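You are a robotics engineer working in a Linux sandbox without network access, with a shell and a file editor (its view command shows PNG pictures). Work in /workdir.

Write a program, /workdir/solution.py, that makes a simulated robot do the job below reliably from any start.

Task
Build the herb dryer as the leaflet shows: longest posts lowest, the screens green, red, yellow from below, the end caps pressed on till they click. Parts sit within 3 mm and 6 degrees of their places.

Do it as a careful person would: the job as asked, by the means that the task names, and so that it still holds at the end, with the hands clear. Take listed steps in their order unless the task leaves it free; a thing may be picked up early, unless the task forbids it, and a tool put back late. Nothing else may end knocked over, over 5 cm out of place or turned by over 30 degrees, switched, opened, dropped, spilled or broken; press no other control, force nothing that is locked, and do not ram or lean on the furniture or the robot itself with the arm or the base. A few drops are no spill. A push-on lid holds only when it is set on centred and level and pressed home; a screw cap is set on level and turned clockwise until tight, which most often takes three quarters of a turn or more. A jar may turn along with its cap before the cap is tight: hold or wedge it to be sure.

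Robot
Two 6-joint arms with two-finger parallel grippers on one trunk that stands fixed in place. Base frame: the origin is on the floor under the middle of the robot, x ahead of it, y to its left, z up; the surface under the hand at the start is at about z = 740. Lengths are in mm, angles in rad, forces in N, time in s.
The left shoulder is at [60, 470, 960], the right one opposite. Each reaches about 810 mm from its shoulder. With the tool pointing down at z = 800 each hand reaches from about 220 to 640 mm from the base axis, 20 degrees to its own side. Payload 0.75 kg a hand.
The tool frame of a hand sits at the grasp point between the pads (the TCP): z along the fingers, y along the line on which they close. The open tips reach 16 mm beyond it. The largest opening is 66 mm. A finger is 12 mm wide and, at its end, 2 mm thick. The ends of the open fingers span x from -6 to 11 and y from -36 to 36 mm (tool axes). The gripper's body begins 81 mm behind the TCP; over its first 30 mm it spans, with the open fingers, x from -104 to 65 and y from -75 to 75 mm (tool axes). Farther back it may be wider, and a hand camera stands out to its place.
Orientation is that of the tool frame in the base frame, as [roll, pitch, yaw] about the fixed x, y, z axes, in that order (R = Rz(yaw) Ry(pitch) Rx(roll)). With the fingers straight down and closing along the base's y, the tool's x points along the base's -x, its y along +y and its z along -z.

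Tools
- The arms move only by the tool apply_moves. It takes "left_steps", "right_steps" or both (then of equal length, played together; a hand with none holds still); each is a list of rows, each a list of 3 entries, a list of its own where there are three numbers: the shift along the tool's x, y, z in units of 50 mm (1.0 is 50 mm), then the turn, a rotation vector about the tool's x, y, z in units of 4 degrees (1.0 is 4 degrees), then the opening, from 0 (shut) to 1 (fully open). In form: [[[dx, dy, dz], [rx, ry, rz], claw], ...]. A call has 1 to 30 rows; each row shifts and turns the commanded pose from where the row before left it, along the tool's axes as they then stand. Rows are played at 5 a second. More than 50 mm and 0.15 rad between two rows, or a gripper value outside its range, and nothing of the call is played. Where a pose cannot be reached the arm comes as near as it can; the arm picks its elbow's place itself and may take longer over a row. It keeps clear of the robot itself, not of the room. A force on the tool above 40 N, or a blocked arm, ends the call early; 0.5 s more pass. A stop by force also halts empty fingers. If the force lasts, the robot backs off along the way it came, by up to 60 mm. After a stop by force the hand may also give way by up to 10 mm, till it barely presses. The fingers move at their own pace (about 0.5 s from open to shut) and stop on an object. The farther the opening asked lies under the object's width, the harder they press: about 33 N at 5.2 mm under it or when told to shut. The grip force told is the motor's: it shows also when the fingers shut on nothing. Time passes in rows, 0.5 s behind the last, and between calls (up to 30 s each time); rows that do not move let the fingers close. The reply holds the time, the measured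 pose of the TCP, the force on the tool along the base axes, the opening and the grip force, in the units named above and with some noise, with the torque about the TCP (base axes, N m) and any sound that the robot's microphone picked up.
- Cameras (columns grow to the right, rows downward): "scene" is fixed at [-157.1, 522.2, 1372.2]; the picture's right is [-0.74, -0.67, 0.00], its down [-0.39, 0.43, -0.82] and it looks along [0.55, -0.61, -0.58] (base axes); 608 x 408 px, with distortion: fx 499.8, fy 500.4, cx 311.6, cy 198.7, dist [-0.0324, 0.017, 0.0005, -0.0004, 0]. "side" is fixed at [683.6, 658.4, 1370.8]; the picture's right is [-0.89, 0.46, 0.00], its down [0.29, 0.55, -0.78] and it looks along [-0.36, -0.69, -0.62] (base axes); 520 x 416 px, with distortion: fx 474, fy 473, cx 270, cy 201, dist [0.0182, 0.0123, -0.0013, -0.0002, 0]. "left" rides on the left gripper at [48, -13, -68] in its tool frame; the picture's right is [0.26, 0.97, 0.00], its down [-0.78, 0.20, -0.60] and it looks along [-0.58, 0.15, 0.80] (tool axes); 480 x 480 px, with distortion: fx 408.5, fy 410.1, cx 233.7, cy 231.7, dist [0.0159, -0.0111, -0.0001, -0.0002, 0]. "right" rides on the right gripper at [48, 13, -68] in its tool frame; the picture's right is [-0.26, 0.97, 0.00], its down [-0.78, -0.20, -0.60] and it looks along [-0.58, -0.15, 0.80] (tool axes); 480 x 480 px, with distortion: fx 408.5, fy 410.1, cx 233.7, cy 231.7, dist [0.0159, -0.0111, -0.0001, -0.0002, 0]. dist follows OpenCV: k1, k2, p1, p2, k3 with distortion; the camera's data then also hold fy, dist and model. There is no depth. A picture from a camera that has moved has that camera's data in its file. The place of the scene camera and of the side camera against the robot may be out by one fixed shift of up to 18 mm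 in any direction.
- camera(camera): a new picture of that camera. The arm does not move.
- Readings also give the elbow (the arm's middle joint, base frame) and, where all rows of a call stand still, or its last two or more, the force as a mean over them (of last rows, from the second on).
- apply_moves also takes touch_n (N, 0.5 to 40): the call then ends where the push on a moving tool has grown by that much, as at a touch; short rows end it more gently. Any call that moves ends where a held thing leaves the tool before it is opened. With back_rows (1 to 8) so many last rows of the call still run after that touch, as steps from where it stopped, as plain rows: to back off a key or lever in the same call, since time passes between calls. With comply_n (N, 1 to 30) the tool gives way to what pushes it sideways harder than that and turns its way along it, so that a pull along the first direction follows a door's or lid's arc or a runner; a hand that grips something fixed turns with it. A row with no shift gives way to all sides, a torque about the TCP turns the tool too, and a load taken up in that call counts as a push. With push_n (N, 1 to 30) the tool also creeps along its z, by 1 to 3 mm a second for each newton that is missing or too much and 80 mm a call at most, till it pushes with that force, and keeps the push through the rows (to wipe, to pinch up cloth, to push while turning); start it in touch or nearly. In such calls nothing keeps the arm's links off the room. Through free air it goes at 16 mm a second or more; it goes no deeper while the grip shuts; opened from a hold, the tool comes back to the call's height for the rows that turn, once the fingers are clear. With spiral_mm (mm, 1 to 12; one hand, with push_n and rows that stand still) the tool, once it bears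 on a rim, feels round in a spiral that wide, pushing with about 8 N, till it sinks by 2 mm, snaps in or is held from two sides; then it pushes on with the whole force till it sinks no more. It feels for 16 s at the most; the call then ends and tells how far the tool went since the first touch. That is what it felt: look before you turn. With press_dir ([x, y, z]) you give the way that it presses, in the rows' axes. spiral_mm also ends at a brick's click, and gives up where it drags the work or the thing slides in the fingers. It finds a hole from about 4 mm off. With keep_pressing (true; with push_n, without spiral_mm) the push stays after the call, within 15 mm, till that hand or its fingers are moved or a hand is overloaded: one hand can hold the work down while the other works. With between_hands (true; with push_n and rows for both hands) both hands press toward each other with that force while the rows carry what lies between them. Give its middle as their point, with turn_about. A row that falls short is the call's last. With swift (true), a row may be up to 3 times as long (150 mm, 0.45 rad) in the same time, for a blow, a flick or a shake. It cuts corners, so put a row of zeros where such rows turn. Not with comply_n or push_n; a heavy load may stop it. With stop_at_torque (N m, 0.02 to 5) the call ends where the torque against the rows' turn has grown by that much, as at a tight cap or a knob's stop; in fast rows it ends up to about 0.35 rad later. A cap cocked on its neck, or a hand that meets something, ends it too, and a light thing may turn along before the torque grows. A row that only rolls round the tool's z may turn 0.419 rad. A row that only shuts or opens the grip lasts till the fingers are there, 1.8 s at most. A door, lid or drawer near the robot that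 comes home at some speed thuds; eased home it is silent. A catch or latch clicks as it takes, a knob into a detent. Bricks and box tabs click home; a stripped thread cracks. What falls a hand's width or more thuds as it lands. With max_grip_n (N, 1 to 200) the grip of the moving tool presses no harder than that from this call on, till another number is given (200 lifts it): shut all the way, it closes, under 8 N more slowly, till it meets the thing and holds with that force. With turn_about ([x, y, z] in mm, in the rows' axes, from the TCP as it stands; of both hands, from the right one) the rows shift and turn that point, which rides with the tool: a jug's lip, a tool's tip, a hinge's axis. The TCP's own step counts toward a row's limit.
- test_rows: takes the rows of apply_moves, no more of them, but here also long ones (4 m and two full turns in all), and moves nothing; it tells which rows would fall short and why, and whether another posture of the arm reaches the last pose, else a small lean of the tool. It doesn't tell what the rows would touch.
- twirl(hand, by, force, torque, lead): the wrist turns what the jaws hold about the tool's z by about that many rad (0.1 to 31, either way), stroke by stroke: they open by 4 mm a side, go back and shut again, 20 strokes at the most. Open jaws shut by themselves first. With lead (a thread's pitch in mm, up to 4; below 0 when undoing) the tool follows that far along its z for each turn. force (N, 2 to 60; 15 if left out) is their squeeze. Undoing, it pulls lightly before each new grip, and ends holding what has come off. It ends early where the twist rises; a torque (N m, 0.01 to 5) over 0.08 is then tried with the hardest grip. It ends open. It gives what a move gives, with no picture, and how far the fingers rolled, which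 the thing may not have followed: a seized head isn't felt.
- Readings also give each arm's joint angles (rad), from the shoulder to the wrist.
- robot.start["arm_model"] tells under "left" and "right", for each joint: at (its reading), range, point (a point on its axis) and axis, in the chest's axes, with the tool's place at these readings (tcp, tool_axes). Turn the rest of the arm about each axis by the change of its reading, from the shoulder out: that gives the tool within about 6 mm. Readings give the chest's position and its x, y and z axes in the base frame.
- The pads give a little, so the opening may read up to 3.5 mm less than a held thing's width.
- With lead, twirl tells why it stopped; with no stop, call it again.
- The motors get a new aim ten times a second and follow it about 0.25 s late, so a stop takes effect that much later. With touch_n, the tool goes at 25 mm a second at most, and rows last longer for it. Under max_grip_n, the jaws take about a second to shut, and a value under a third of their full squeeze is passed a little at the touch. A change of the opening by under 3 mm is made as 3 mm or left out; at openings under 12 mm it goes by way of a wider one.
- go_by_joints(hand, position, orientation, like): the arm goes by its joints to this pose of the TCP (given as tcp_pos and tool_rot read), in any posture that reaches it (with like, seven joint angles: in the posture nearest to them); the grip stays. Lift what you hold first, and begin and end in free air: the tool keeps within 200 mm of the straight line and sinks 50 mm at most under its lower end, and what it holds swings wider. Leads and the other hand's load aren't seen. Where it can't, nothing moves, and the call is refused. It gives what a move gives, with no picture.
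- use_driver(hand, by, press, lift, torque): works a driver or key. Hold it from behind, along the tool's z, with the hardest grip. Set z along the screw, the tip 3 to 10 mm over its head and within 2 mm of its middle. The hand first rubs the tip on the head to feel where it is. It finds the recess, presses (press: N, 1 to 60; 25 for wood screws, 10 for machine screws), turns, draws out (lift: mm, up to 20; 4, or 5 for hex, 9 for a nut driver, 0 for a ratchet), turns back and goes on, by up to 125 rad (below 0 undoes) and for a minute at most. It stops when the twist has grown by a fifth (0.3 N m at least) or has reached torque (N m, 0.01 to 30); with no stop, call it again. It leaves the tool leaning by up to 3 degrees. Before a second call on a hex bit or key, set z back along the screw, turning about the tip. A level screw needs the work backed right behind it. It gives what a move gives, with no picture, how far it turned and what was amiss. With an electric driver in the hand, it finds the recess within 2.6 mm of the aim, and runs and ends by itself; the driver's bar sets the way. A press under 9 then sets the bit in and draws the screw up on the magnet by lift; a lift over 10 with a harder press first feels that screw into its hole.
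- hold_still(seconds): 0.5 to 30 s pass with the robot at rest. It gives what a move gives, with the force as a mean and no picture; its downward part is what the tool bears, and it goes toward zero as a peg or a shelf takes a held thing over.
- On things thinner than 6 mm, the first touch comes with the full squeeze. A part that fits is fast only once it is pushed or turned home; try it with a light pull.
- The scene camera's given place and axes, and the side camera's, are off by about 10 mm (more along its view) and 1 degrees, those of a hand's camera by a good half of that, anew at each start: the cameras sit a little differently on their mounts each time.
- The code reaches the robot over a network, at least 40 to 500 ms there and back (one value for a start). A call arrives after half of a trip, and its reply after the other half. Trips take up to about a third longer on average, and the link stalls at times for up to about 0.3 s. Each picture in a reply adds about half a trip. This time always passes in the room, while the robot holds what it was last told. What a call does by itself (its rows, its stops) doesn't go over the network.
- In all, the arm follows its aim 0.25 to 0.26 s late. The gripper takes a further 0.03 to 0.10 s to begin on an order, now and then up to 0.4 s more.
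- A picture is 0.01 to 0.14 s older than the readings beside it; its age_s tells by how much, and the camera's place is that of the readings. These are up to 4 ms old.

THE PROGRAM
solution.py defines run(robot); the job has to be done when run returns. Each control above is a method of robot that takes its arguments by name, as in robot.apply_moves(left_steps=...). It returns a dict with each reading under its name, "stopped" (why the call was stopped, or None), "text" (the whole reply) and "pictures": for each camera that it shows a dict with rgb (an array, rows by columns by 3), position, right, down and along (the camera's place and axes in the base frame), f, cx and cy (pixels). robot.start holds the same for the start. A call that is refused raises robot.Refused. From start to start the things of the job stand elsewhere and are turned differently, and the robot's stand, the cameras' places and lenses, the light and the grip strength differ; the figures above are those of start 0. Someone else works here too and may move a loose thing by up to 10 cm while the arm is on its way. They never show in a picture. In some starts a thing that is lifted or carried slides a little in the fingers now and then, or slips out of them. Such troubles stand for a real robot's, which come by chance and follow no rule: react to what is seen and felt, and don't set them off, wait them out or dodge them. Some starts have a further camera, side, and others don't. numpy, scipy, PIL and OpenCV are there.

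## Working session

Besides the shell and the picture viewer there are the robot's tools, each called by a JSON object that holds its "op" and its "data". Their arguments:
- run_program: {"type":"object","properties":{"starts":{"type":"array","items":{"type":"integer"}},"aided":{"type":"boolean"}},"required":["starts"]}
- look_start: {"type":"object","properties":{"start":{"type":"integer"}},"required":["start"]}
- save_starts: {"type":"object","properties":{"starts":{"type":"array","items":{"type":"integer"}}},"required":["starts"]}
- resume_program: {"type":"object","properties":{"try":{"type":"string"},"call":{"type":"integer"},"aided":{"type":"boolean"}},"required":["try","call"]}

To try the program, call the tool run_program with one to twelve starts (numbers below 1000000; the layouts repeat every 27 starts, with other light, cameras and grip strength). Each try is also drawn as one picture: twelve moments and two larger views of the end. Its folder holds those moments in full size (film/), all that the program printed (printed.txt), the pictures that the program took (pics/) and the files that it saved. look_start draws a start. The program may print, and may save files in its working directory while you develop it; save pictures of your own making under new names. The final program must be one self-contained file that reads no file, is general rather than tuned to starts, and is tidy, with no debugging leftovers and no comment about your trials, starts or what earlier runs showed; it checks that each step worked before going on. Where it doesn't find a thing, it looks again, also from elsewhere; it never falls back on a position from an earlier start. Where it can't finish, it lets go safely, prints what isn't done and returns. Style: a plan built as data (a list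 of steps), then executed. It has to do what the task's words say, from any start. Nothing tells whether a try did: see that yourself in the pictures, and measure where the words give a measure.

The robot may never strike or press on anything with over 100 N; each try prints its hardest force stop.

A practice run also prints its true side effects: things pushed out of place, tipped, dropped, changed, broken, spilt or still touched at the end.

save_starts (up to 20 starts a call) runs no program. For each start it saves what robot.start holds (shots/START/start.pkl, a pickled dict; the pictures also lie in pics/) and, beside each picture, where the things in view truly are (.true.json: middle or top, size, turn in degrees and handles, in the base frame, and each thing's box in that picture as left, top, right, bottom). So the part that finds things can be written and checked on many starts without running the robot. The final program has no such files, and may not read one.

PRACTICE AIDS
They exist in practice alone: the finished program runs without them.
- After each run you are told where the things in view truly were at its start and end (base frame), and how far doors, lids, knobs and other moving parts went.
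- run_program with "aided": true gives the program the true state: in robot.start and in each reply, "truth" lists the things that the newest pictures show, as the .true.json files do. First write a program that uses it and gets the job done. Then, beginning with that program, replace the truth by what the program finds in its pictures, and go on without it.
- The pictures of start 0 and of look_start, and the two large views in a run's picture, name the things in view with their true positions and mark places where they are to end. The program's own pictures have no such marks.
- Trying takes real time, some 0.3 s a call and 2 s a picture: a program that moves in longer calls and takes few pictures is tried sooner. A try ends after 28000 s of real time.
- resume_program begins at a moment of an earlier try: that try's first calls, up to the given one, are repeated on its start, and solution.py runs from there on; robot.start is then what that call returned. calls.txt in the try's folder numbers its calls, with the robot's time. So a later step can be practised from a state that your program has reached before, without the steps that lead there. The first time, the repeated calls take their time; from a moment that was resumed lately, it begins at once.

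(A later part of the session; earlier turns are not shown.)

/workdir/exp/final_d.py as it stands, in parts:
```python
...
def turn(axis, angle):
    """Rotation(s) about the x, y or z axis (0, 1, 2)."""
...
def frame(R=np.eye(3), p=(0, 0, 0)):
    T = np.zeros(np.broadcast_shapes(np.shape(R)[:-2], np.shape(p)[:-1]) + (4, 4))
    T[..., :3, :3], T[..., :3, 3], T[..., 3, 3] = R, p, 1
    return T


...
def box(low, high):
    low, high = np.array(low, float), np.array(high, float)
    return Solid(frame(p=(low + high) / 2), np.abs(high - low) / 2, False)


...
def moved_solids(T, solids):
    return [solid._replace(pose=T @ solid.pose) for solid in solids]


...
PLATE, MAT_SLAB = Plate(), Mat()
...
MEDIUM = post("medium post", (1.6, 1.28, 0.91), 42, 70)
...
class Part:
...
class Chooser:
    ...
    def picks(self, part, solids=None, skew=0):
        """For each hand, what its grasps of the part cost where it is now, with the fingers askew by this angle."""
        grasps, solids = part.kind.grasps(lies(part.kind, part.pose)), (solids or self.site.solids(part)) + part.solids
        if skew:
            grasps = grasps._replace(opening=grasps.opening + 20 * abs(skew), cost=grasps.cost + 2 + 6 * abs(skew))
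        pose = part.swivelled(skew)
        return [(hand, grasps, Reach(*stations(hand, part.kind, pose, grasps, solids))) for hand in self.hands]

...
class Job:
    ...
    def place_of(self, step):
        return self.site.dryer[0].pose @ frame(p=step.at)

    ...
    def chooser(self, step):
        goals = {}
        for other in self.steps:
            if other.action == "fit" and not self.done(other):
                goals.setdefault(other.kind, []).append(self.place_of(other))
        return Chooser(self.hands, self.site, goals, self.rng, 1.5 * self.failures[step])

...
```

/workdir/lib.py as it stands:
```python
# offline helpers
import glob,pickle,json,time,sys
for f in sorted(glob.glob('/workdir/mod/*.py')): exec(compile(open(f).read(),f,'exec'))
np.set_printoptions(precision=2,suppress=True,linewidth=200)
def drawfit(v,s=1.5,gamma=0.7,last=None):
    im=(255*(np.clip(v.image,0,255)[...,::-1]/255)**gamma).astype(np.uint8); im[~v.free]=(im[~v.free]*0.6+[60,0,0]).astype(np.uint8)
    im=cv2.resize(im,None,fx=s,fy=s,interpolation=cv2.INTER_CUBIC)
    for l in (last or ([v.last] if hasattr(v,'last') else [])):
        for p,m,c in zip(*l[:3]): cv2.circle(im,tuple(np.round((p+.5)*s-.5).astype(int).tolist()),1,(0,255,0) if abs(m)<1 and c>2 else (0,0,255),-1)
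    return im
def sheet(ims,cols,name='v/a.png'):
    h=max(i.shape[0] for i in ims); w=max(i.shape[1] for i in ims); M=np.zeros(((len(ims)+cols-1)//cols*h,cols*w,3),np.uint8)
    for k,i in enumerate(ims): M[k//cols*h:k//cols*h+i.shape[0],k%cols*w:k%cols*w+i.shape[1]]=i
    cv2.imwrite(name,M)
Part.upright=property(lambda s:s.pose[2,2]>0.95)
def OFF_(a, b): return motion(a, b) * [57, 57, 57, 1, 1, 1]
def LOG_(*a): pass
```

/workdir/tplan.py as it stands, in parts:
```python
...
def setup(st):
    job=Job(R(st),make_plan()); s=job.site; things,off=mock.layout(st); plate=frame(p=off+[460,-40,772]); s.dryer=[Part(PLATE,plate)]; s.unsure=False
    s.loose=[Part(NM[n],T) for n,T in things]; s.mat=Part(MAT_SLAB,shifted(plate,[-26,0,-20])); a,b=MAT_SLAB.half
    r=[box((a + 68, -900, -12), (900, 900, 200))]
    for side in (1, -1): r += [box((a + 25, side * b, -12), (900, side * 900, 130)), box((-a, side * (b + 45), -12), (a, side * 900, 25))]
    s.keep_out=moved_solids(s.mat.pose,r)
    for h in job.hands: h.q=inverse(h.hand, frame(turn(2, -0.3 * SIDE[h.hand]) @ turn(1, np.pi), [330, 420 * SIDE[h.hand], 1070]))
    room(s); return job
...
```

{"op": "resume_program", "data": {"try": "042_start159", "call": 369, "aided": true}}

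```text
start 159: the program ran to its end; ended at 812 s after 6 calls; force stops 0; side effects: dr post11 is still touched; picture: runs/045_start159/film.png
truly, at the start (base frame, mm): long post middle [540.0, -12.0, 794.0], turned -90.0 degrees; long post middle [460.0, -320.0, 794.0], turned -90.0 degrees; long post middle [380.0, 40.0, 794.0], turned -90.0 degrees; long post middle [460.0, -268.0, 794.0], turned -90.0 degrees; green drying screen middle [360.0, 165.0, 769.0], turned -90.0 degrees; medium post middle [597.0, -333.0, 787.0], turned -94.0 degrees; medium post middle [305.0, -28.0, 787.0], turned 174.0 degrees; medium post middle [417.0, -308.0, 787.0], turned 154.0 degrees; medium post middle [641.0, 85.0, 750.0], turned 88.0 degrees; red drying screen middle [510.0, -445.0, 769.0], turned -90.0 degrees; short post middle [306.0, -314.0, 784.0], turned 132.0 degrees; short post middle [326.0, 17.0, 784.0], turned 52.0 degrees; short post middle [358.0, -296.0, 784.0], turned -106.0 degrees; short post middle [274.0, 176.0, 784.0], turned 6.0 degrees; yellow drying screen middle [510.0, 165.0, 769.0], turned -90.0 degrees; muslin cover middle [360.0, -445.0, 773.0], turned -90.0 degrees
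truly, at the end (base frame, mm): long post middle [506.0, -70.0, 814.0], turned -99.0 degrees; long post middle [414.0, -210.0, 814.0], turned -68.0 degrees; long post middle [414.0, -70.0, 814.0], turned -97.0 degrees; long post middle [507.0, -210.0, 814.0], turned -127.0 degrees; green drying screen middle [461.0, -140.0, 837.0], turned -90.0 degrees; medium post middle [686.0, -144.0, 750.0], turned -180.0 degrees; medium post middle [304.0, -28.0, 787.0], turned 173.0 degrees; medium post middle [417.0, -308.0, 787.0], turned 153.0 degrees; medium post middle [641.0, 85.0, 750.0], turned 88.0 degrees; red drying screen middle [510.0, -445.0, 769.0], turned -90.0 degrees; short post middle [306.0, -314.0, 784.0], turned 131.0 degrees; short post middle [326.0, 17.0, 784.0], turned 52.0 degrees; short post middle [358.0, -296.0, 784.0], turned -106.0 degrees; short post middle [274.0, 176.0, 784.0], turned 6.0 degrees; yellow drying screen middle [510.0, 165.0, 769.0], turned -90.0 degrees; muslin cover middle [360.0, -445.0, 773.0], turned -90.0 degrees
None [-1.3, -3.3, 2.9]
a 808.7 R [303.5, -24.2, 791.6] elbow [173.2, -272.0, 1164.0] L [324.6, 421.3, 1071.6] w 18.9 thud None
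    ["{'name': 'medium post', 'centre': [506.0, -69.0, 881.0], 'size': [20.0, 20.0, 70.0], 'yaw': -62.0, 'tilt': 0, ", "{'name': 'medium post', 'centre': [304.0, -28.0, 787.0], 'size': [20.0, 20.0, 70.0], 'yaw': 173.0, 'tilt': 0, ", "{'name': 'medium post', 'centre': [417.0, -308.0, 787.0], 'size': [20.0, 20.0, 70.0], 'yaw': 153.0, 'tilt': 0,", "{'name': 'medium post', 'centre': [641.0, 85.0, 750.0], 'size': [20.0, 20.0, 70.0], 'yaw': 88.0, 'tilt': 90, '"]
b 810.3 R [303.5, -24.2, 791.6] elbow [173.2, -272.0, 1164.0] L [324.6, 421.3, 1071.6] w 18.9 None None
    ["{'name': 'medium post', 'centre': [686.0, -144.0, 750.0], 'size': [20.0, 20.0, 70.0], 'yaw': -180.0, 'tilt': 9", "{'name': 'medium post', 'centre': [304.0, -28.0, 787.0], 'size': [20.0, 20.0, 70.0], 'yaw': 173.0, 'tilt': 0, ", "{'name': 'medium post', 'centre': [417.0, -308.0, 787.0], 'size': [20.0, 20.0, 70.0], 'yaw': 153.0, 'tilt': 0,", "{'name': 'medium post', 'centre': [641.0, 85.0, 750.0], 'size': [20.0, 20.0, 70.0], 'yaw': 88.0, 'tilt': 90, '"]
c 811.9 R [303.5, -24.1, 791.6] elbow [173.2, -272.0, 1164.0] L [324.6, 421.4, 1071.6] w 18.9 None None
    ["{'name': 'medium post', 'centre': [686.0, -144.0, 750.0], 'size': [20.0, 20.0, 70.0], 'yaw': -180.0, 'tilt': 9", "{'name': 'medium post', 'centre': [304.0, -28.0, 787.0], 'size': [20.0, 20.0, 70.0], 'yaw': 173.0, 'tilt': 0, ", "{'name': 'medium post', 'centre': [417.0, -308.0, 787.0], 'size': [20.0, 20.0, 70.0], 'yaw': 153.0, 'tilt': 0,", "{'name': 'medium post', 'centre': [641.0, 85.0, 750.0], 'size': [20.0, 20.0, 70.0], 'yaw': 88.0, 'tilt': 90, '"]
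```

```bash
cd /workdir; cp exp/final_d.py solution.py; cmp solution.py exp/final_d.py && echo restored; cat mod/b_kit.py mod/e_plan.py
```

```text
restored


# ---------------------------------------------------------------- the kit and the gripper

TABLE, MAT, SLATS, PLATE_TOP = 740.0, 752.0, 760.0, 772.0
CORNERS = np.array([[46.0, 70, 0], [46, -70, 0], [-46, 70, 0], [-46, -70, 0]])
POST_RADIUS, PIN_RADIUS, BORE_RADIUS, HOLE_RADIUS, CHAMFER, STUD_HEIGHT = 10.0, 4.0, 4.2, 4.5, 1.5, 10.5
BEVEL = 0.4     # edges are eased, so they show this far inside
HOVER = 5.0     # a press begins this far over the cap

Grasps = namedtuple("Grasps", "pose width opening cost threading")     # threading: the cost of setting it on a pin


def balls(xs, ys, zs, radius):
    return np.array(list(product(xs, ys, zs, [radius])), float)


def gripper_balls(hand):
    """Balls (x, y, z, radius) that cover the shut gripper, and the way each moves as it opens."""
    finger = [balls([-1, 4, 9], [0, 2], [16], 0)]
    for z in (12, 7, 1, -6, -14, -23, -33, -44, -56, -68):
        back = min(16 - z, 66)
        radius = 1 + 0.14 * back
        low, high = -1 - 0.44 * back + radius, 9 + 0.31 * back - radius
        finger.append(balls(np.linspace(low, high, 4), [0.08 * back + radius], [z], radius))
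    finger = np.vstack(finger)
    body = np.vstack([balls([-7, 9], np.linspace(-64, 64, 9), [-85], 14),
                      balls([52], [-14 * SIDE[hand]], [-80, -98], 16),
                      balls([30], [-7 * SIDE[hand]], [-98], 16),
                      balls([-96, -76, -56], [-12, 12], [-108, -124], 17),
                      balls([0], [0], [-130, -160, -200], 43)])
    opens = np.repeat([0.5, -0.5, 0], [len(finger), len(finger), len(body)])
    return np.vstack([finger, finger * [1, -1, 1, 1], body]), opens


def pinch(point, along, tilt, flip, depth):
    """Tool pose that grips `point`, leaning by `tilt` toward `along`, the tips `depth` past it."""
    z = np.sin(tilt) * np.asarray(along, float) - np.cos(tilt) * UP
    y = flip * np.cross(UP, along)
    R = np.stack([np.cross(y, z), y, z], -1)
    return frame(R, point - R @ [3.5, 0, 16 - depth])


def grasp_table(rows):
    return Grasps(*(np.array(column) for column in zip(*rows)))


class Turned:
    """A part that is round about its z axis: a post or a cap. The origin is under its foot."""
    round = True

    def __init__(self, name, colour, profile, seat, pin, squeeze):
        self.name, self.colour, self.seat, self.pin, self.squeeze = name, np.array(colour), seat, pin, squeeze
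        self.profile, self.count, self.anchor = np.array(profile, float), 4, seat / 2 * UP
        self.radius, self.height = self.profile.max(0)
        self.core = np.outer(np.linspace(5, seat - 5, 4), UP)
        self.solids = [cylinder(min(r, next_r), z, next_z)
                       for (r, z), (next_r, next_z) in zip(profile, profile[1:]) if next_z > z]
        heights = np.linspace(self.radius - 2, seat - self.radius + 2, 4)
        ring = np.linspace(0, 2 * np.pi, 8, endpoint=False)
        self.balls = np.vstack([balls([0], [0], heights, self.radius - 2)]
                               + [balls([self.radius * np.cos(a)], [self.radius * np.sin(a)], [0, seat], 0)
                                  for a in ring])
        if self.height > seat + 1:
            self.balls = np.vstack([self.balls, balls([0], [0], np.linspace(seat, self.height - 4, 4), 4)])

    def outline(self, eye):
        step = np.clip(distance(eye) / 90, 1, 2.5)
        whole = turned_outline(self.profile, eye, step)
        bore = [arc(BORE_RADIUS, CHAMFER, ring_angles(BORE_RADIUS, step))] * int(unit(eye)[2] < -0.3)
        return joined([chosen(whole, ~hidden(eye, whole.points, self.solids))] + bore)

    def rests(self, fallen):
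        """The turns in which it may rest, and the height of its anchor in each."""
        if not fallen:
            return [(np.eye(3), self.seat / 2)]
        return [(turn(2, yaw) @ turn(1, np.pi / 2), self.radius) for yaw in np.radians(np.arange(0, 360, 12))]

    def grasps(self, lying=False):
        """Ways to hold it, up to a turn about its axis. It threads best held high and steeply, the camera behind."""
        body, rows = 2 * self.radius, []
        places = [(9, body, 0, 0), (11.5, body, 0.4, 0)]
        if self is not CAP:
            makeshifts = [(6, body), (15, body)] if lying else [(self.height - 9, 2 * PIN_RADIUS)]
            places = ([(self.seat - 11, body, 0, 0), (self.seat - 6, body, 0.5, 0)]
                      + [(*at, 1, np.inf) for at in makeshifts])
        depths = [(6, 0), (3.5, 1.5), (1.5, 4)] if lying else [(10, 0), (6, 0.6), (3.5, 2.5)]
        tilts = np.radians(np.r_[30:111:10, 115:146:5] if lying else np.r_[10:51:10, 55:71:5])
        gaps = [(9, 0), (5.5, 0.6)]
        for (z, width, a, threading), (depth, b), (gap, c), tilt, flip in product(places, depths, gaps, tilts, (1, -1)):
            threading += 5 * max(tilt - 0.5, 0) + 0.5 * (flip < 0) if tilt < 1.3 else np.inf
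            rows.append((pinch(z * UP, (1, 0, 0), tilt, flip, depth), width, width + 2 * gap, a + b + c, threading))
        return grasp_table(rows)

    def presses(self):
        """Poses in which the lower corner of the shut fingertips stands just over the middle of its top."""
        over = (self.height + HOVER) * UP
        return grasp_table([(pinch(over + 6 * np.array([np.cos(tilt), 0, np.sin(tilt)]), (1, 0, 0), tilt, 1, 0),
                             0, 0, 5 * tilt, 0) for tilt in np.radians(np.arange(6, 61, 6))])


class Frame:
    """A screen or the cover. The origin is under its middle, its long sides run along y."""
    round, squeeze = False, 200
    half = np.array([57.0, 81.0])

    def __init__(self, name, colour, seat, pin, handle=False):
        self.name, self.colour, self.seat, self.pin, self.handle = name, np.array(colour), seat, pin, handle
        self.count, self.anchor, self.height = 1, np.array([51, 0, seat]), seat + 18 * handle
        self.core = np.array([(51, 0, seat), (-51, 0, seat), (0, 75, seat), (0, -75, seat)])
        (a, b), signs = self.half, (1, -1)
        self.solids = ([box((s * a, -b, 0), (s * (a - 12), b, seat)) for s in signs]
                       + [box((-a, s * b, 0), (a, s * (b - 12), seat)) for s in signs]
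                       + [box((s * a, t * b, 0), (s * (a - 22), t * (b - 22), seat)) for s in signs for t in signs]
                       + [box((-a, -b, 0), (a, b, 1.5))])
        top = seat - BEVEL / 2
        lines = (block_edges(a, b, BEVEL / 2, top)
                 + [arc(HOLE_RADIUS, top, ring_angles(HOLE_RADIUS, 2), c) for c in CORNERS])
        for s, t in product(signs, signs):
            rim = np.array([(a - 12, 8 * handle), (a - 12, b - 22), (a - 22, b - 22), (a - 22, b - 12), (0, b - 12)])
            rim = np.c_[rim * [s, t], np.full(5, top)]
            lines += [edge(p, q, 3) for p, q in zip(rim, rim[1:])]
        if handle:
            self.solids += [box((-a, -8, 0), (a, 8, seat)), box((-22, -6, seat), (22, 6, self.height))]
            lines += block_edges(22, 6, seat, self.height)
        self.lines = joined(lines)
        r = min(seat / 2, 6)
        self.balls = np.vstack([balls(np.linspace(r - a, a - r, 8), np.linspace(r - b, b - r, 11), [r], r),
                                balls([-a, a], [-b, b], [0, seat], 0)])

    def outline(self, eye):
        return chosen(self.lines, ~hidden(eye, self.lines.points, self.solids))

    def rests(self, fallen):
        """The turns in which it may rest, and the height of its anchor in each."""
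        return [(turn(2, yaw), self.seat + (SLATS - MAT) * (not fallen)) for yaw in np.radians(np.arange(-90, 90, 5))]

    def grasps(self, lying=False):
        """Ways to hold it: a screen by a wall, the cover by its handle."""
        x, y = np.eye(3)[:2]
        if self.handle:
            places = [((0, 0, self.seat + 10), x, 12, 0), ((0, 0, self.seat + 10), y, 44, 2)]
        else:
            places = [(s * 51 * x + t * y + 11 * UP, y, 12, abs(t) / 12) for s in (1, -1) for t in range(-30, 31, 10)]
            places += [(s * 75 * y + t * x + 11 * UP, x, 12, 1 + abs(t) / 10) for s in (1, -1) for t in (-10, 0, 10)]
        rows = []
        for (point, along, width, cost), tilt, flip in product(places, np.radians(np.arange(-65, 66, 5)), (1, -1)):
            T = pinch(np.array(point, float), along, tilt, flip, 8)
            tips = apply(T, [[-1, 0, 16], [9, 0, 16]])[:, 2].min()
            rows.append((shifted(T, (point[2] - 6.5 - tips) * UP), width, width + 18, cost, 0))
        return grasp_table(rows)


class Plate:
    """The base plate with its studs. The origin is in the middle of its top."""
    name, height = "base plate", 0
    half = np.array([64.8, 89.6])
    stud = np.array([(0, 0), (3.8, 0), (3.8, STUD_HEIGHT - CHAMFER), (3.8 - CHAMFER, STUD_HEIGHT), (0, STUD_HEIGHT)])
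    solids = ([box((*-half, MAT - PLATE_TOP), (*half, -BEVEL))]
              + [cylinder(3.8, 0, STUD_HEIGHT - CHAMFER, c) for c in CORNERS])
    lines = joined(block_edges(*half, MAT - PLATE_TOP + BEVEL, -BEVEL))

    def outline(self, eye):
        whole = joined([self.lines] + [carried(frame(p=c), turned_outline(self.stud, eye - c, 1.2)) for c in CORNERS])
        return chosen(whole, ~hidden(eye, whole.points, self.solids))


class Mat:
    """The work mat. The origin is in the middle of its top."""
    name, height = "mat", 0
    half = np.array([170.0, 400])
    solids = [box((*-half, TABLE - MAT), (*half, 0))]

    def outline(self, eye):
        return joined(rectangle(*self.half, 0, 8))


def post(name, colour, body, length):
    profile = [(0, BEVEL), (POST_RADIUS, BEVEL), (POST_RADIUS, body - BEVEL), (PIN_RADIUS, body - BEVEL),
               (PIN_RADIUS, length - CHAMFER), (PIN_RADIUS - CHAMFER, length), (0, length)]
    return Turned(name, colour, profile, seat=body, pin=STUD_HEIGHT, squeeze=14)


# Colours are red, green and blue as multiples of the plate's grey. The next part rests at the height
# `seat`; `pin` is how far a part slides down over the pins that it is set on.
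PLATE, MAT_SLAB = Plate(), Mat()
LONG = post("long post", (1.02, 0.64, 0.39), 56, 84)
MEDIUM = post("medium post", (1.6, 1.28, 0.91), 42, 70)
SHORT = post("short post", (0.53, 0.41, 0.35), 28, 65)
CAP = Turned("end cap", (0.55, 0.92, 1.42), [(0, BEVEL), (10.45, BEVEL), (10.45, 13.4), (8.1, 19), (0, 19)],
             seat=19, pin=10, squeeze=200)
GREEN = Frame("green screen", (0.8, 1.5, 0.92), seat=18, pin=28)
RED = Frame("red screen", (1.75, 0.53, 0.67), seat=18, pin=28)
YELLOW = Frame("yellow screen", (2.35, 1.9, 0.52), seat=18, pin=37)
COVER = Frame("muslin cover", (2.3, 2.25, 2.15), seat=9, pin=19, handle=True)
POSTS = (LONG, MEDIUM, SHORT)
KINDS = (GREEN, RED, YELLOW, COVER, *POSTS, CAP)


# ---------------------------------------------------------------- planning grasps and ways

FAR = 25.0      # gaps wider than this count as free
DECK = [box((-300, -700, 600), (185, 700, 845))] + [cylinder(80, 0, 1000, at * [1, 1, 0]) for at in SHOULDER.values()]


def least_gaps(T, spheres, solids, floor=TABLE):
    """For each pose, how near its balls (shared, or a set for each pose) come to the solids."""
    centres = (T[:, None, :3, :3] @ spheres[..., :3, None])[..., 0] + T[:, None, :3, 3]
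    radii = np.broadcast_to(spheres[..., 3], centres.shape[:2]).ravel()
    centres = centres.reshape(-1, 3)
    gaps = np.minimum(centres[:, 2] - radii - floor, FAR)
    if solids:
        low = np.flatnonzero(centres[:, 2] - radii < max(top_of(solid) for solid in solids) + FAR)
        x, y, z = centres[low].T
        reach = radii[low] + FAR
        least, most = centres[low].min(0, initial=1e4) - 70, centres[low].max(0, initial=-1e4) + 70
        for solid in solids:
            middle, extent = solid.pose[:3, 3], np.abs(solid.pose[:3, :3]) @ solid.half
            if (middle + extent < least).any() or (middle - extent > most).any():
                continue
            near = low[(np.abs(x - middle[0]) < extent[0] + reach) & (np.abs(y - middle[1]) < extent[1] + reach)
                       & (z < middle[2] + extent[2] + reach)]
            gaps[near] = np.minimum(gaps[near], gap_to(solid, centres[near]) - radii[near])
    return gaps.reshape(len(T), spheres.shape[-2])


def opened(hand, opening):
    spheres, opens = GRIPPER[hand]
    return spheres + np.asarray(opening)[..., None, None] * opens[:, None] * [0, 1, 0, 0]


GRIPPER = {hand: gripper_balls(hand) for hand in SIDE}
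ALLOWANCE = np.clip((16 - GRIPPER["left"][0][:, 2]) / 6, 0.8, 6)      # the least gap that each ball must keep


def crowding(gaps):
    """The cost of coming near things; infinite at a touch."""
    least = gaps.min(-1)
    return np.where(least > 0, 12 / (2.5 + np.abs(least)), np.inf)


def posture_cost(q):
    margin = joint_margin(q)
    q = np.nan_to_num(q)
    cost = (0.06 / (0.02 + np.abs(margin)) + 0.25 / (0.05 + np.abs(q[..., 4]))
            + 0.35 / np.maximum(q[..., 2] - 0.2, 0.01) + 0.5 * np.abs(q[..., 3]) + 0.15 * np.abs(q[..., 5])
            + 250 * np.maximum(q[..., 1] - SHOULDER_END + 0.02, 0))
    return np.where(margin > 0.02, cost, np.inf)


def way_in(T):
    """The direction from which the open fingers come down on a part."""
    return unit(UP - T[..., :3, 1] * T[..., 2:3, 1])


def stations(arm, kind, pose, grasps, solids, rise=40):
    """For each grasp of a part at this pose: the cost and the angles of the best posture from which it can rise."""
    spins = np.radians(np.arange(0, 360, 10 if abs(pose[2, 2]) > 0.5 else 5) if kind.round else [0])
    T = (pose @ frame(turn(2, spins)))[None] @ grasps.pose[:, None]
    grasp, spin = np.nonzero((T[..., 2, 2] < -0.2) & (np.abs(T[..., 2, 1]) < 0.55))
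    T = T[grasp, spin]
    q = np.stack([arm.solve(T, bend) for bend in (1, -1)], 1)
    raised = np.stack([arm.solve(shifted(T, rise * UP), bend) for bend in (1, -1)], 1)
    cost = (posture_cost(q) + posture_cost(raised)) / 2 + 5 * T[:, 2:3, 1] ** 2
    cost[np.nan_to_num(np.abs(raised - q).max(-1)) > 0.5] = np.inf
    for height in (0, 8, 18, 35):
        left = np.flatnonzero(np.isfinite(cost).any(1))
        for some in (left[first:first + 400] for first in range(0, len(left), 400)):
            at = shifted(T[some], height * way_in(T[some]))
            gaps = least_gaps(at, opened(arm.hand, grasps.opening[grasp[some]]), solids) - ALLOWANCE
            cost[some] += crowding(gaps)[:, None] * (0.2 if height else 1)
    left, (spheres, opens) = np.isfinite(cost), GRIPPER[arm.hand]
    as_read = forward(arm.hand, q[left])      # the robot minds its deck by the readings
    cost[left] += crowding(least_gaps(as_read, spheres[opens == 0], DECK, 0))
    costs, postures = np.full((len(grasps.cost), len(spins), 2), np.inf), np.zeros((len(grasps.cost), len(spins), 2, 6))
    costs[grasp, spin], postures[grasp, spin] = cost, np.nan_to_num(q)
    best = np.arange(len(costs)), costs.reshape(len(costs), -1).argmin(1)
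    return costs.reshape(len(costs), -1)[best], postures.reshape(len(costs), -1, 6)[best]


def forearm_gaps(arm, q, solids):
    """For each posture, how near the forearm comes to the solids."""
    elbow, wrist, _ = links(arm.hand, q + arm.offsets)
    centres = wrist[:, None] + np.linspace(0.15, 1, 6)[:, None] * (elbow - wrist)[:, None] + arm.base
    spheres = np.concatenate([centres, np.full(centres.shape[:2] + (1,), 38.0)], -1)
    return least_gaps(frame(p=np.zeros((len(q), 3))), spheres, solids).min(1)
```

```bash
cd /workdir; cat mod/f_site.py; cat tplan.py; cat mk128.py
```

```text
# ---------------------------------------------------------------- what stands where

BLURS = (4, 2.5, 2.5, 1.5, 1.5)
TABLE_EDGE = 190.0
STRIP = 68.0    # the table is free this far behind the mat


def unblocked(model, pose, blockers):
    """The model at this pose, less what the blockers hide."""
    blockers = moved_solids(inv(pose), blockers)

    def outline(eye):
        whole = model(eye)
        return chosen(whole, ~hidden(eye, whole.points, blockers))
    return outline


def sights_of(views, model, pose, count):
    """For each view that shows some of the model: the view, its outline there, and its pose in the camera's axes."""
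    sights = []
    for view in views:
        T = inv(view.pose) @ pose
        outline = model(inv(T)[:3, 3])
        outline = chosen(outline, distance(view.pixels(apply(T, outline.points)), view.centre) < 0.7 * view.size[0])
        if view.shows(view.pixels(apply(T, outline.points))).sum() >= 6:
            sights.append((view, thinned(outline, count), T))
    return sights


def locate(view, model, pose, spread, blockers=(), blurs=BLURS):
    """Fits a model that is expected within `spread` of `pose` to a picture. Shadows can mislead the search, so a
    fit that starts from the pose itself is taken where it is clearly better."""
    model = unblocked(model, pose, blockers)
    sights = sights_of([view], model, pose, 140)
    if not sights:
        return Fit(pose, 0.0, 0.0, None)
    T = inv(view.pose) @ pose
    starts = [T @ climb(sights, spread, blurs), T] if blurs else [T]
    fit = first_good((view.align(model, T, spread, (4, 3, 2, 2), start) for start in starts), 0.96)
    return fit._replace(pose=view.pose @ fit.pose)


def locate_in(views, model, pose, spread, blockers=(), blurs=BLURS):
    """Fits a model to several pictures, whose cameras may each be a little off."""
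    sights = sights_of(views, unblocked(model, pose, blockers), pose, 60)
    if not sights:
        return Fit(pose, 0.0, 0.0, None)
    pose = pose @ climb(sights, spread, blurs)
    fits = [locate(view, model, pose, [0.005, 0.005, 0.005, 1.2, 1.2, 1.2], blockers, ()) for view, _, _ in sights]
    seen, shares = np.array([(fit.seen, fit.share) for fit in fits]).T
    change = (seen * shares) @ between(pose, np.array([fit.pose for fit in fits])) / (seen @ shares + 20)
    return Fit(pose @ nudge(change), seen @ shares / (seen.sum() + 10), seen.sum(), None)


def first_good(fits, good=0.75):
    """The first fit that matches well, or else the best; a later one has to be clearly better."""
    best = None
    for fit in fits:
        if best is None or fit.share > best.share + 0.04:
            best = fit
        if best.share > good:
            break
    return best


def lies(kind, pose):
    return kind.round and pose[2, 2] < 0.95


class Part:
    def __init__(self, kind, pose):
        self.kind, self.pose, self.clicked = kind, pose, False

    @property
    def solids(self):
        return moved_solids(self.pose, self.kind.solids)

    @property
    def middle(self):
        return apply(self.pose, self.kind.height / 2 * UP)

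    def swivelled(self, angle):
        """Its pose, turned about the plumb line through its anchor."""
        anchor = frame(p=apply(self.pose, self.kind.anchor))
        return anchor @ frame(turn(2, angle)) @ inv(anchor) @ self.pose

    def end_for_end(self):
        return Part(self.kind, self.pose @ frame(turn(0, np.pi), self.kind.seat * UP))

    def find(self, fitter, pictures, spread, blockers):
        """Fits the part with `locate` or `locate_in`; `spread` is about and along the base axes."""
        pivot = inv(self.pose) @ frame(p=self.middle)
        fit = fitter(pictures, about(pivot, self.kind.outline), self.pose @ pivot, spread, blockers)
        return fit._replace(pose=fit.pose @ inv(pivot))

    def overlaps(self, other):
        points = apply(self.pose, self.kind.balls[:, :3])
        return any((gap_to(solid, points) - self.kind.balls[:, 3]).min() < -5 for solid in other.solids)


def assembly(parts, origin):
    """The outline of several parts as one model about `origin`."""
    def outline(eye):
        poses = [inv(origin) @ part.pose for part in parts]
        whole = joined([carried(T, part.kind.outline(apply(inv(T), eye))) for part, T in zip(parts, poses)])
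        solids = [solid for part, T in zip(parts, poses) for solid in moved_solids(T, part.kind.solids)]
        return chosen(whole, ~hidden(eye, whole.points, solids))
    return outline


def solids_of(parts, *without):
    return [solid for part in parts if part not in without for solid in part.solids]


def floor_under(points, solids):
    """The points, set down on the highest solid under each."""
    z = np.full(len(points), TABLE)
    for solid in solids:
        near = np.flatnonzero(distance(points[:, :2], solid.pose[:2, 3]) < distance(solid.half))
        over = near[gap_to(solid, np.c_[points[near, :2], np.full(len(near), solid.pose[2, 3])]) < 0]
        z[over] = np.maximum(z[over], top_of(solid))
    return np.c_[points[:, :2], z]


def tinted(views, colour, points):
    """Which points have about this colour in the pictures that show them."""
    votes, counts = np.zeros((2, len(points)))
    for view in views:
        pixels = view.project(points)
        ratio = np.log((view.at(view.image, pixels) + 4) / (view.grey * colour + 4))
        shade, shown = ratio.mean(1), view.shows(pixels)
        votes += shown & (np.hypot(distance(ratio - shade[:, None]) / 0.26, shade / 0.8) < 1)
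        counts += shown
    return votes > 0.39 * counts


def candidates(views, kind, spots, fallen, count):
    """The parts of this kind, resting at some of the spots, that match the pictures best. For a lying part,
    what matches as well when it is slid along its axis, as the grain of the table does, does not count."""
    rests, found = kind.rests(fallen), []
    coloured = {height: spots[tinted(views, kind.colour, spots + height * UP)]
                for height in {height for _, height in rests}}
    for R, height in rests:
        anchors = coloured[height] + height * UP
        cells = np.floor(anchors / (70 if kind.round else 250)) @ [1, 100, 10000]
        for cell in np.unique(cells):
            here = anchors[cells == cell]
            pose = frame(R, here.mean(0) - R @ kind.anchor)
            sights = sights_of(views, kind.outline, pose, 36)
            if sights:
                changes = frame(p=(here - here.mean(0)) @ R)
                merit = merits(sights, changes, 2.5, 20)
                best = np.argsort(-merit)[:25]
                slid = sum(merits(sights, shifted(changes[best], way * UP), 2.5, 20) for way in (-20, 20)) / 2
                found += zip(merit[best] - np.maximum(slid, 0) * lies(kind, pose), pose @ changes[best])
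    parts = []
    for _, pose in sorted(found, key=lambda entry: -entry[0]):
        if all(distance(Part(kind, pose).middle, part.middle) > 12 for part in parts):
            parts.append(Part(kind, pose))
            if len(parts) == count:
                break
    return parts


def search_round(views, model, pose):
    """Fits a level model that may lie far from `pose`."""
    changes = grid((0.5, 0.025), (130, 4), (130, 4))
    changes = frame(turn(2, changes[:, 0]), np.c_[changes[:, 1:], np.zeros(len(changes))])
    pose = pose @ changes[merits(sights_of(views, model, pose, 30), changes, 4).argmax()]
    return locate_in(views, model, pose, [1e-4, 1e-4, 0.012, 3, 3, 0.1])


class Site:
    """The mat, the dryer as far as it is built, the loose parts, and the room that the arms keep out of."""

    def __init__(self):
        self.mat, self.room, self.dryer, self.loose, self.racks, self.unsure = None, None, [], [], [], True
        self.deck, self.keep_out, self.depths = DECK, [box((560, -900, 0), (1500, 900, 950))], STRIP

    def solids(self, *without):
        blanket = [box((150, -900, 0), (1500, 900, 850))] if self.unsure else []
        parts = filter(None, [self.mat] + self.dryer + self.loose)
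        return blanket + self.deck + self.keep_out + solids_of(parts, *without)

    def blockers(self, *without):
        return solids_of(self.dryer + self.loose, *without)

    def bearing(self):
        """The parts that make up the dryer's top, on which the next part is set."""
        top = max(i for i, part in enumerate(self.dryer) if part.kind is PLATE or not part.kind.round)
        return self.dryer[top:]

    def missing(self, kind):
        return kind.count - sum(part.kind is kind for part in self.dryer + self.loose)

    def is_on_dryer(self, part):
        return (np.abs(apply(inv(self.dryer[0].pose), part.middle)[:2]) < PLATE.half).all()

    def find_mat(self, views):
        fit = search_round(views, MAT_SLAB.outline, shifted(self.dryer[0].pose, (MAT - PLATE_TOP) * UP))
        LOG_('mat', fit.share, between(self.dryer[0].pose, fit.pose))
        if fit.share < 0.5:
            raise Trouble("the mat does not show")
        self.mat = Part(MAT_SLAB, fit.pose)
        self.fence([STRIP])

    def find_table(self, views):
        """Widens the strip behind the mat wherever the bare table shows; things as thin as a post don't count."""
        a, b = MAT_SLAB.half
        behind, aside = (grid((100, 4), (b, 4)) + [110, 0]).T
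        points = apply(self.mat.pose, np.c_[a + behind, aside, np.full(len(aside), TABLE - MAT)])
        wood = np.median(np.vstack([view.colours(points[behind < 50]) / view.grey for view in views]), axis=0)
        covered = (~tinted(views, wood, points)).astype(np.uint8).reshape(51, 201)
        covered = cv2.morphologyEx(covered, cv2.MORPH_OPEN, np.ones((8, 8))).ravel() > 0
        depths = [behind[covered & (np.abs(aside - y) < 35)].min(initial=210) - 10 for y in np.arange(20 - b, b, 40)]
        self.depths = np.maximum(self.depths, depths)
        LOG_('table', self.depths)
        self.fence(self.depths)

    def fence(self, depths):
        """Keeps the arms away from whatever stands round the mat; behind it they get lanes of these depths."""
        a, b = MAT_SLAB.half
        lanes = np.linspace(-b, b, len(depths) + 1)
        round_it = [box((a + depth, low, -12), (900, high, 200)) for depth, low, high in zip(depths, lanes, lanes[1:])]
        for side in (1, -1):
            round_it += [box((a + STRIP, side * b, -12), (900, side * 900, 200)),
                         box((a + 25, side * b, -12), (900, side * 900, 130)),
                         box((-a, side * (b + 45), -12), (a, side * 900, 25))]
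        self.keep_out = moved_solids(self.mat.pose, round_it)

    def check_dryer(self, views):
        """Finds the dryer again; returns those of its top parts that are not in their places, and forgets them."""
        plate = self.dryer[0].pose
        model = assembly(self.dryer, plate)
        fit = locate_in(views, model, plate, [1e-4, 1e-4, 0.01, 2, 2, 0.1])
        LOG_('dryer', fit.share, between(plate, fit.pose))
        if fit.share < 0.6:
            fit = max(fit, search_round(views, model, plate), key=lambda fit: fit.share)
            LOG_('dryer', fit.share, between(plate, fit.pose))
        if fit.share < 0.4:
            raise Trouble("the dryer does not show")
        if distance(between(plate, fit.pose) * [0, 0, 100, 1, 1, 0]) > 2:
            for part in self.dryer:
                part.pose = fit.pose @ inv(plate) @ part.pose
        top = self.bearing()[1:] or self.dryer[1:][-1:]
        astray = [part for part in top if not part.clicked and self.is_astray(part, locate_in, views)]
        self.dryer = [part for part in self.dryer if part not in astray]
        return astray

    def check_loose(self, views):
        """Finds the loose parts again; returns those that no longer show where they were, and forgets them."""
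        gone = []
        for part in self.loose:
            fit = part.find(locate_in, views, [0.01, 0.01, 0.04, 2, 2, 0.5], self.blockers(part))
            if fit.share > 0.62:
                part.pose = fit.pose
            else:
                LOG_('  gone', part.kind.name, fit.share, fit.seen, part.middle)
                gone.append(part)
        self.loose = [part for part in self.loose if part not in gone]
        return gone

    def is_astray(self, part, fitter, pictures, blockers=()):
        """Whether the pictures show the place of a part of the dryer, but not the part in it."""
        fit = part.find(fitter, pictures, [0.02, 0.02, 0.02, 1.5, 1.5, 1.5], self.blockers(part) + list(blockers))
        off = motion(part.pose, fit.pose)
        LOG_('  end', fit.share, fit.seen, off * [57, 57, 57, 1, 1, 1])
        return fit.seen > 25 and (fit.share < 0.55 or distance(off[3:]) > 5.5 or distance(off[:3]) > 0.07)

    def spots(self):
        """Points on and round the mat, on whatever lies there, at which a part could rest."""
        points = apply(self.mat.pose, np.c_[grid((318, 3), (510, 3)) + [30, 0], np.zeros(213 * 341)])
        barred = np.any([gap_to(solid, points) < 0.1 for solid in self.keep_out], axis=0) | (points[:, 0] < TABLE_EDGE)
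        return floor_under(points[~barred], self.mat.solids + self.blockers())

    def admit(self, views, parts, least, leaning=False):
        """Fits the parts to the pictures. Missing ones that show well, and better than any other kind in their
        place, join the loose ones; doubtful ones are returned. Caps and lying posts are also tried end for end."""
        blockers, fits = self.blockers(), []
        for part in parts + [part.end_for_end() for part in parts if part.kind is CAP or lies(part.kind, part.pose)]:
            for tilt, sink, doubt in [(0.002 if part.kind.round else 0.01, 0.5, 0), (0.12, 4, 0.05)][:1 + leaning]:
                fit = part.find(locate_in, views, [tilt, tilt, 0.06, 3, 3, sink], blockers)
                tint = tinted(views, part.kind.colour, apply(fit.pose, part.kind.core)).mean()
                doubt += 0.4 * max(0.75 - tint, 0) + 0.03 * (fit.pose[2, 2] < -0.5)
                fits.append((fit.share - doubt, Part(part.kind, fit.pose)))
        fits.sort(key=lambda entry: -entry[0])
        for score, part in fits:
            rivals = [other for better, other in fits if better > score and other.kind is not part.kind]
            LOG_('  -', part.kind.name, score, part.middle, part.pose[:3, 2], 'old' * (not self.is_new(part)))
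            if score > least and self.is_new(part) and not any(map(part.overlaps, rivals)):
                LOG_('  +', part.kind.name)
                self.loose.append(part)
        return [part for score, part in fits if 0.45 < score <= least]

    def is_new(self, part):
        return self.missing(part.kind) and not any(map(part.overlaps, self.dryer + self.loose))

    def find_standing(self, views):
        """Finds those of the missing parts that stand upright and show clearly; returns the doubtful ones."""
        spots = self.spots()
        return self.admit(views, [part for kind in filter(self.missing, KINDS)
                                  for part in candidates(views, kind, spots, False, 2 * self.missing(kind) + 1)], 0.7)

    def guess(self, views):
        """Where the missing parts might lie."""
        spots = self.spots()
        return [part for kind in filter(self.missing, KINDS)
                for part in candidates(views, kind, spots, True, 2 * self.missing(kind) + 2)]

    def verify(self, views, guess, least):
        """Finds a part at or near a guess, in pictures from near by."""
        spots = self.spots()
        spots = spots[distance(spots[:, :2], apply(guess.pose, guess.kind.anchor)[:2]) < 30]
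        kinds = POSTS if guess.kind in POSTS else [guess.kind]
        near = [part for kind in kinds for fallen, count in ((False, 1), (True, 3))
                for part in candidates(views, kind, spots, fallen, count)]
        self.admit(views, [guess] + near, least, leaning=True)

    def find_room(self, views):
        """Notes how far the bare mat reaches round each of its points, and where frames lay at first."""
        self.racks = self.racks or [part.pose for part in self.loose if not part.kind.round]
        points = apply(self.mat.pose, np.c_[grid(*zip(MAT_SLAB.half, (2, 2))), np.zeros(171 * 401)])
        plain, counts = np.zeros((2, len(points)))
        for view in views:
            pixels = view.project(points)
            plain += view.shows(pixels) & (view.at(cv2.blur(np.abs(view.field(0)), (3, 3)), pixels) < 0.25)
            counts += view.shows(pixels)
        bare = (plain > 0.6 * counts) & (floor_under(points, self.blockers())[:, 2] < MAT)
        bordered = np.pad(bare.reshape(171, 401), 1).astype(np.uint8)
        self.room = 2 * cv2.distanceTransform(bordered, cv2.DIST_L2, 5)[1:-1, 1:-1]

    def room_at(self, points):
        index = np.round((apply(inv(self.mat.pose), points)[..., :2] + MAT_SLAB.half) / 2).astype(int)
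        index = np.clip(index, 0, np.array(self.room.shape) - 1)
        return self.room[index[..., 0], index[..., 1]]

    def free_poses(self, part):
        """Poses in which a part could be set down, with a cost for how tight it is there."""
        kind, found = part.kind, []
        if not kind.round:
            poses = [rack for rack in self.racks if least_gaps(rack[None], kind.balls, self.blockers(part)).min() > 2]
            return [(0, pose) for pose in poses] + [(2, part.pose)]
        points = apply(self.mat.pose, np.c_[grid(*zip(MAT_SLAB.half, (5, 5))), np.zeros(69 * 161)])
        axis, needed = np.outer([0, kind.seat / 2, kind.seat - 9, kind.height], UP), np.array([12, 17, 21, 7])
        for R, height in kind.rests(False) + kind.rests(True)[1::2]:
            poses = frame(R, points + height * UP - R @ kind.anchor)
            spare = (self.room_at(apply(poses, axis)) - needed).min(1)
            poses, spare = poses[spare > 0], spare[spare > 0]
            spare = np.minimum(spare, least_gaps(poses, kind.balls, self.blockers(part)).min(1) - 10)
            while spare.max(initial=0) > 0:
                best = spare.argmax()
                found.append((15 / (2 + spare[best]), poses[best]))
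                spare[distance(poses[:, :3, 3], poses[best, :3, 3]) < 45] = 0
        return sorted(found, key=lambda entry: entry[0])
# planning only, over the true layouts:  tplan.py START..
from lib import *
import lib, mock
LINES=[]
def LOG_(*a): LINES.append(' '.join('%.1f'%x if isinstance(x,(float,np.floating)) else str(x) for x in a))
lib.LOG_=LOG_
NM={'long post':LONG,'medium post':MEDIUM,'short post':SHORT,'green drying screen':GREEN,'red drying screen':RED,'yellow drying screen':YELLOW,'muslin cover':COVER,'end cap':CAP}
class R:
    def __init__(s,st): s.start=pickle.load(open(f'shots/{st}/start.pkl','rb'))
CL=np.load('clutter.npy')
def setup(st):
    job=Job(R(st),make_plan()); s=job.site; things,off=mock.layout(st); plate=frame(p=off+[460,-40,772]); s.dryer=[Part(PLATE,plate)]; s.unsure=False
    s.loose=[Part(NM[n],T) for n,T in things]; s.mat=Part(MAT_SLAB,shifted(plate,[-26,0,-20])); a,b=MAT_SLAB.half
    r=[box((a + 68, -900, -12), (900, 900, 200))]
    for side in (1, -1): r += [box((a + 25, side * b, -12), (900, side * 900, 130)), box((-a, side * (b + 45), -12), (a, side * 900, 25))]
    s.keep_out=moved_solids(s.mat.pose,r)
    for h in job.hands: h.q=inverse(h.hand, frame(turn(2, -0.3 * SIDE[h.hand]) @ turn(1, np.pi), [330, 420 * SIDE[h.hand], 1070]))
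    room(s); return job
def room(s):
    points = apply(s.mat.pose, np.c_[grid(*zip(MAT_SLAB.half, (2, 2))), np.zeros(171 * 401)])
    bare = CL.ravel() & (floor_under(points, s.blockers())[:, 2] < MAT)
    s.room = 2 * cv2.distanceTransform(np.pad(bare.reshape(171, 401), 1).astype(np.uint8), cv2.DIST_L2, 5)[1:-1, 1:-1]
if __name__=='__main__':
  for st in map(int,sys.argv[1:]):
    job=setup(st); s=job.site; out=[]; t0=time.time(); LINES.clear()
    s.racks=[p.pose for p in s.loose if not p.kind.round]
    for step in job.steps[3:-1]:
        for n in range(5):
            if job.done(step): break
            try:
                if step.action=='press':
                    m=job.chooser(step).press(job.part_at(step)); m.part.clicked=True; out.append('p%s%.0f'%(m.hand.hand[0],np.degrees(np.arccos(-m.grasp.pose[2,2])))); continue
                m=job.chooser(step).next_move(step.kind) if step.kind else job.chooser(step).fetch()
                if m is None: job.finished.add(step); break
            except Trouble as e: out.append('FAIL '+str(e)); break
            tilt=np.degrees(np.arccos(-m.grasp.pose[2,2])); tag='%s%s%.0f/%.0f'%(m.part.kind.name[0].upper(),m.hand.hand[0],tilt,m.cost)
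            m.part.pose=m.pose
            if step.kind and np.allclose(m.pose,job.place_of(step)): s.loose.remove(m.part); s.dryer.append(m.part); out.append(tag)
            else: out.append('[%s>%s %s]'%(tag,(m.part.middle-s.dryer[0].pose[:3,3]).round()[:2],LINES[-1][6:]))
        if not job.done(step): break
    print(st,s.dryer[0].pose[:2,3],'%.0fs'%(time.time()-t0),' '.join(out),flush=True)
# debug program that takes up 031_start128 at call 656:  mk128.py BODYFILE
import sys,pickle,base64,zlib,subprocess,numpy as np
st=pickle.load(open('shots/128/start.pkl','rb')); cal=pickle.load(open('keep/cal128.pkl','rb'))
cal=(cal[0],[(a,b,c,[np.median(g,axis=0)]) for a,b,c,g in cal[1]])
pics={h:dict(p,rgb=np.zeros_like(p['rgb'])) for h,p in st['pictures'].items() if h in('left','right')}
blob=base64.b64encode(zlib.compress(pickle.dumps((cal,pics),2))).decode()
open('exp/resume.py','w').write('''
import base64, zlib
def setup(robot, nsteps=99, shut=False):
    (plate, cal), pics = pickle.loads(zlib.decompress(base64.b64decode("%s")))
    robot = Spy(robot); robot.start = dict(robot.start, pictures=pics)
    job = Job(robot, make_plan()[:nsteps]); s = job.site; s.dryer = [Part(PLATE, plate)]
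    for h, (h.offsets, h.base, h.eye.mount, h.eye.greys) in zip(job.hands, cal) if False else []: pass
    for h, c in zip(job.hands, cal):
        h.offsets, h.base, h.eye.mount, h.eye.greys = c; mask_fingers(h.eye.blank, h.eye.mount, FULL_OPENING); h.opening = h.width
    s.dryer += [Part(x.kind, job.place_of(x)) for x in job.steps if x.action == 'fit'][:13]
    s.deck = moved_solids(frame(p=np.mean([hand.base for hand in job.hands], axis=0)), DECK)
    job.finished = {x for x in job.steps if x.kind is None and x != SURVEY and x.action != 'inspect'}
    L = job.hands[0]; R = L.pose()[:3, :3]
    if shut:
        L.order('apply_moves', left_steps=[[[0, 0, 0], [0, 0, 0], 0]] * 2, max_grip_n=14); L.order('hold_still', seconds=0.5)
        L.order('apply_moves', left_steps=[[[0, 0, 0], [0, 0, 0], 31 / 66]] * 2)
    L.order('apply_moves', left_steps=[[(R.T @ [0, 0, 0.2]).tolist(), [0, 0, 0], 31 / 66]] * 16); L.jump(L.q + [0, -0.1, 0.1, 0, 0, 0])
    s.mat = Part(MAT_SLAB, shifted(plate, [-26, 0, -20])); s.fence([STRIP])
    return job
'''.replace("    for h, (h.offsets, h.base, h.eye.mount, h.eye.greys) in zip(job.hands, cal) if False else []: pass\n","")%blob+open(sys.argv[1]).read())
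subprocess.run(['./build.sh','exp/resume.py'])
```

```bash
cd /workdir; ls shots | tr '\n' ' ' | cut -c1-300; echo; cat > t80.py <<'E'
# which crosswise posts behind the mat can be gripped (planner only)
from tplan import *
job=setup(24); s=job.site; plate=s.dryer[0].pose; print(plate[:3,3])
s.loose=[]; s.dryer+=[Part(x.kind,job.place_of(x)) for x in job.steps if x.action=='fit'][:8]
step=[x for x in job.steps if x.action=='fit'][8]; ch=job.chooser(step); a,b=MAT_SLAB.half
for name,depth in (('leaflet',92),('no leaflet',300)):
    s.keep_out=moved_solids(s.mat.pose,[box((a+depth,-900,-12),(900,900,200))]); print(name)
    for y in (-330,-250,-144,-40,60,160):
        row=[]
        for x in (616,630,650,670,686):
            R=turn(2,np.pi/2)@turn(1,np.pi/2); p=Part(MEDIUM,frame(R,np.array([x,y,750])-R@MEDIUM.anchor)); s.loose=[p]
            c=[(min((r.cost+g.cost).min() for _,g,r in ch.picks(p,skew=k)),k) for k in (0,0.35,-0.35,0.65,-0.65)]
            row.append('%5.1f/%5.2f'%min(c))
        print(y,*row,flush=True)
E
OMP_NUM_THREADS=1 timeout 550 python t80.py
```

```text
0 1 10 11 114 118 12 123 128 13 14 15 16 17 18 19 2 20 21 22 23 24 25 26 27 28 29 3 30 31 32 33 34 35 36 37 38 39 4 40 41 42 43 46 47 48 49 5 57 59 6 63 67 68 69 7 73 79 8 9 

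[ 460. -140.  772.]
leaflet
-330  19.2/-0.65  10.3/ 0.00  11.7/ 0.00  14.4/-0.65   inf/-0.65
-250  19.3/-0.65  10.8/ 0.00  12.2/-0.65  14.5/-0.65   inf/-0.65
-144  19.9/-0.65  13.8/-0.65  12.4/-0.65  14.6/-0.65   inf/-0.65
-40   inf/-0.65   inf/-0.65  20.8/-0.65   inf/-0.65   inf/-0.65
60   inf/-0.65   inf/-0.65  18.0/ 0.65   inf/-0.65   inf/-0.65
160   inf/-0.65  11.7/ 0.00  12.2/ 0.65  14.9/ 0.65   inf/-0.65
no leaflet
-330  16.0/-0.35   5.5/ 0.00   5.9/ 0.00   7.1/ 0.00   8.5/ 0.00
-250  17.1/-0.35   6.8/ 0.00   7.3/ 0.00   9.2/ 0.00  11.3/ 0.00
-144  19.8/-0.65  10.7/ 0.00  11.3/ 0.00  12.4/-0.65  13.1/-0.65
-40   inf/-0.65   inf/-0.65  20.8/-0.65   inf/-0.65   inf/-0.65
60   inf/-0.65   inf/-0.65  18.0/ 0.65   inf/-0.65   inf/-0.65
160   inf/-0.65   9.4/ 0.00  10.0/ 0.35  11.6/ 0.35  13.6/ 0.65
```

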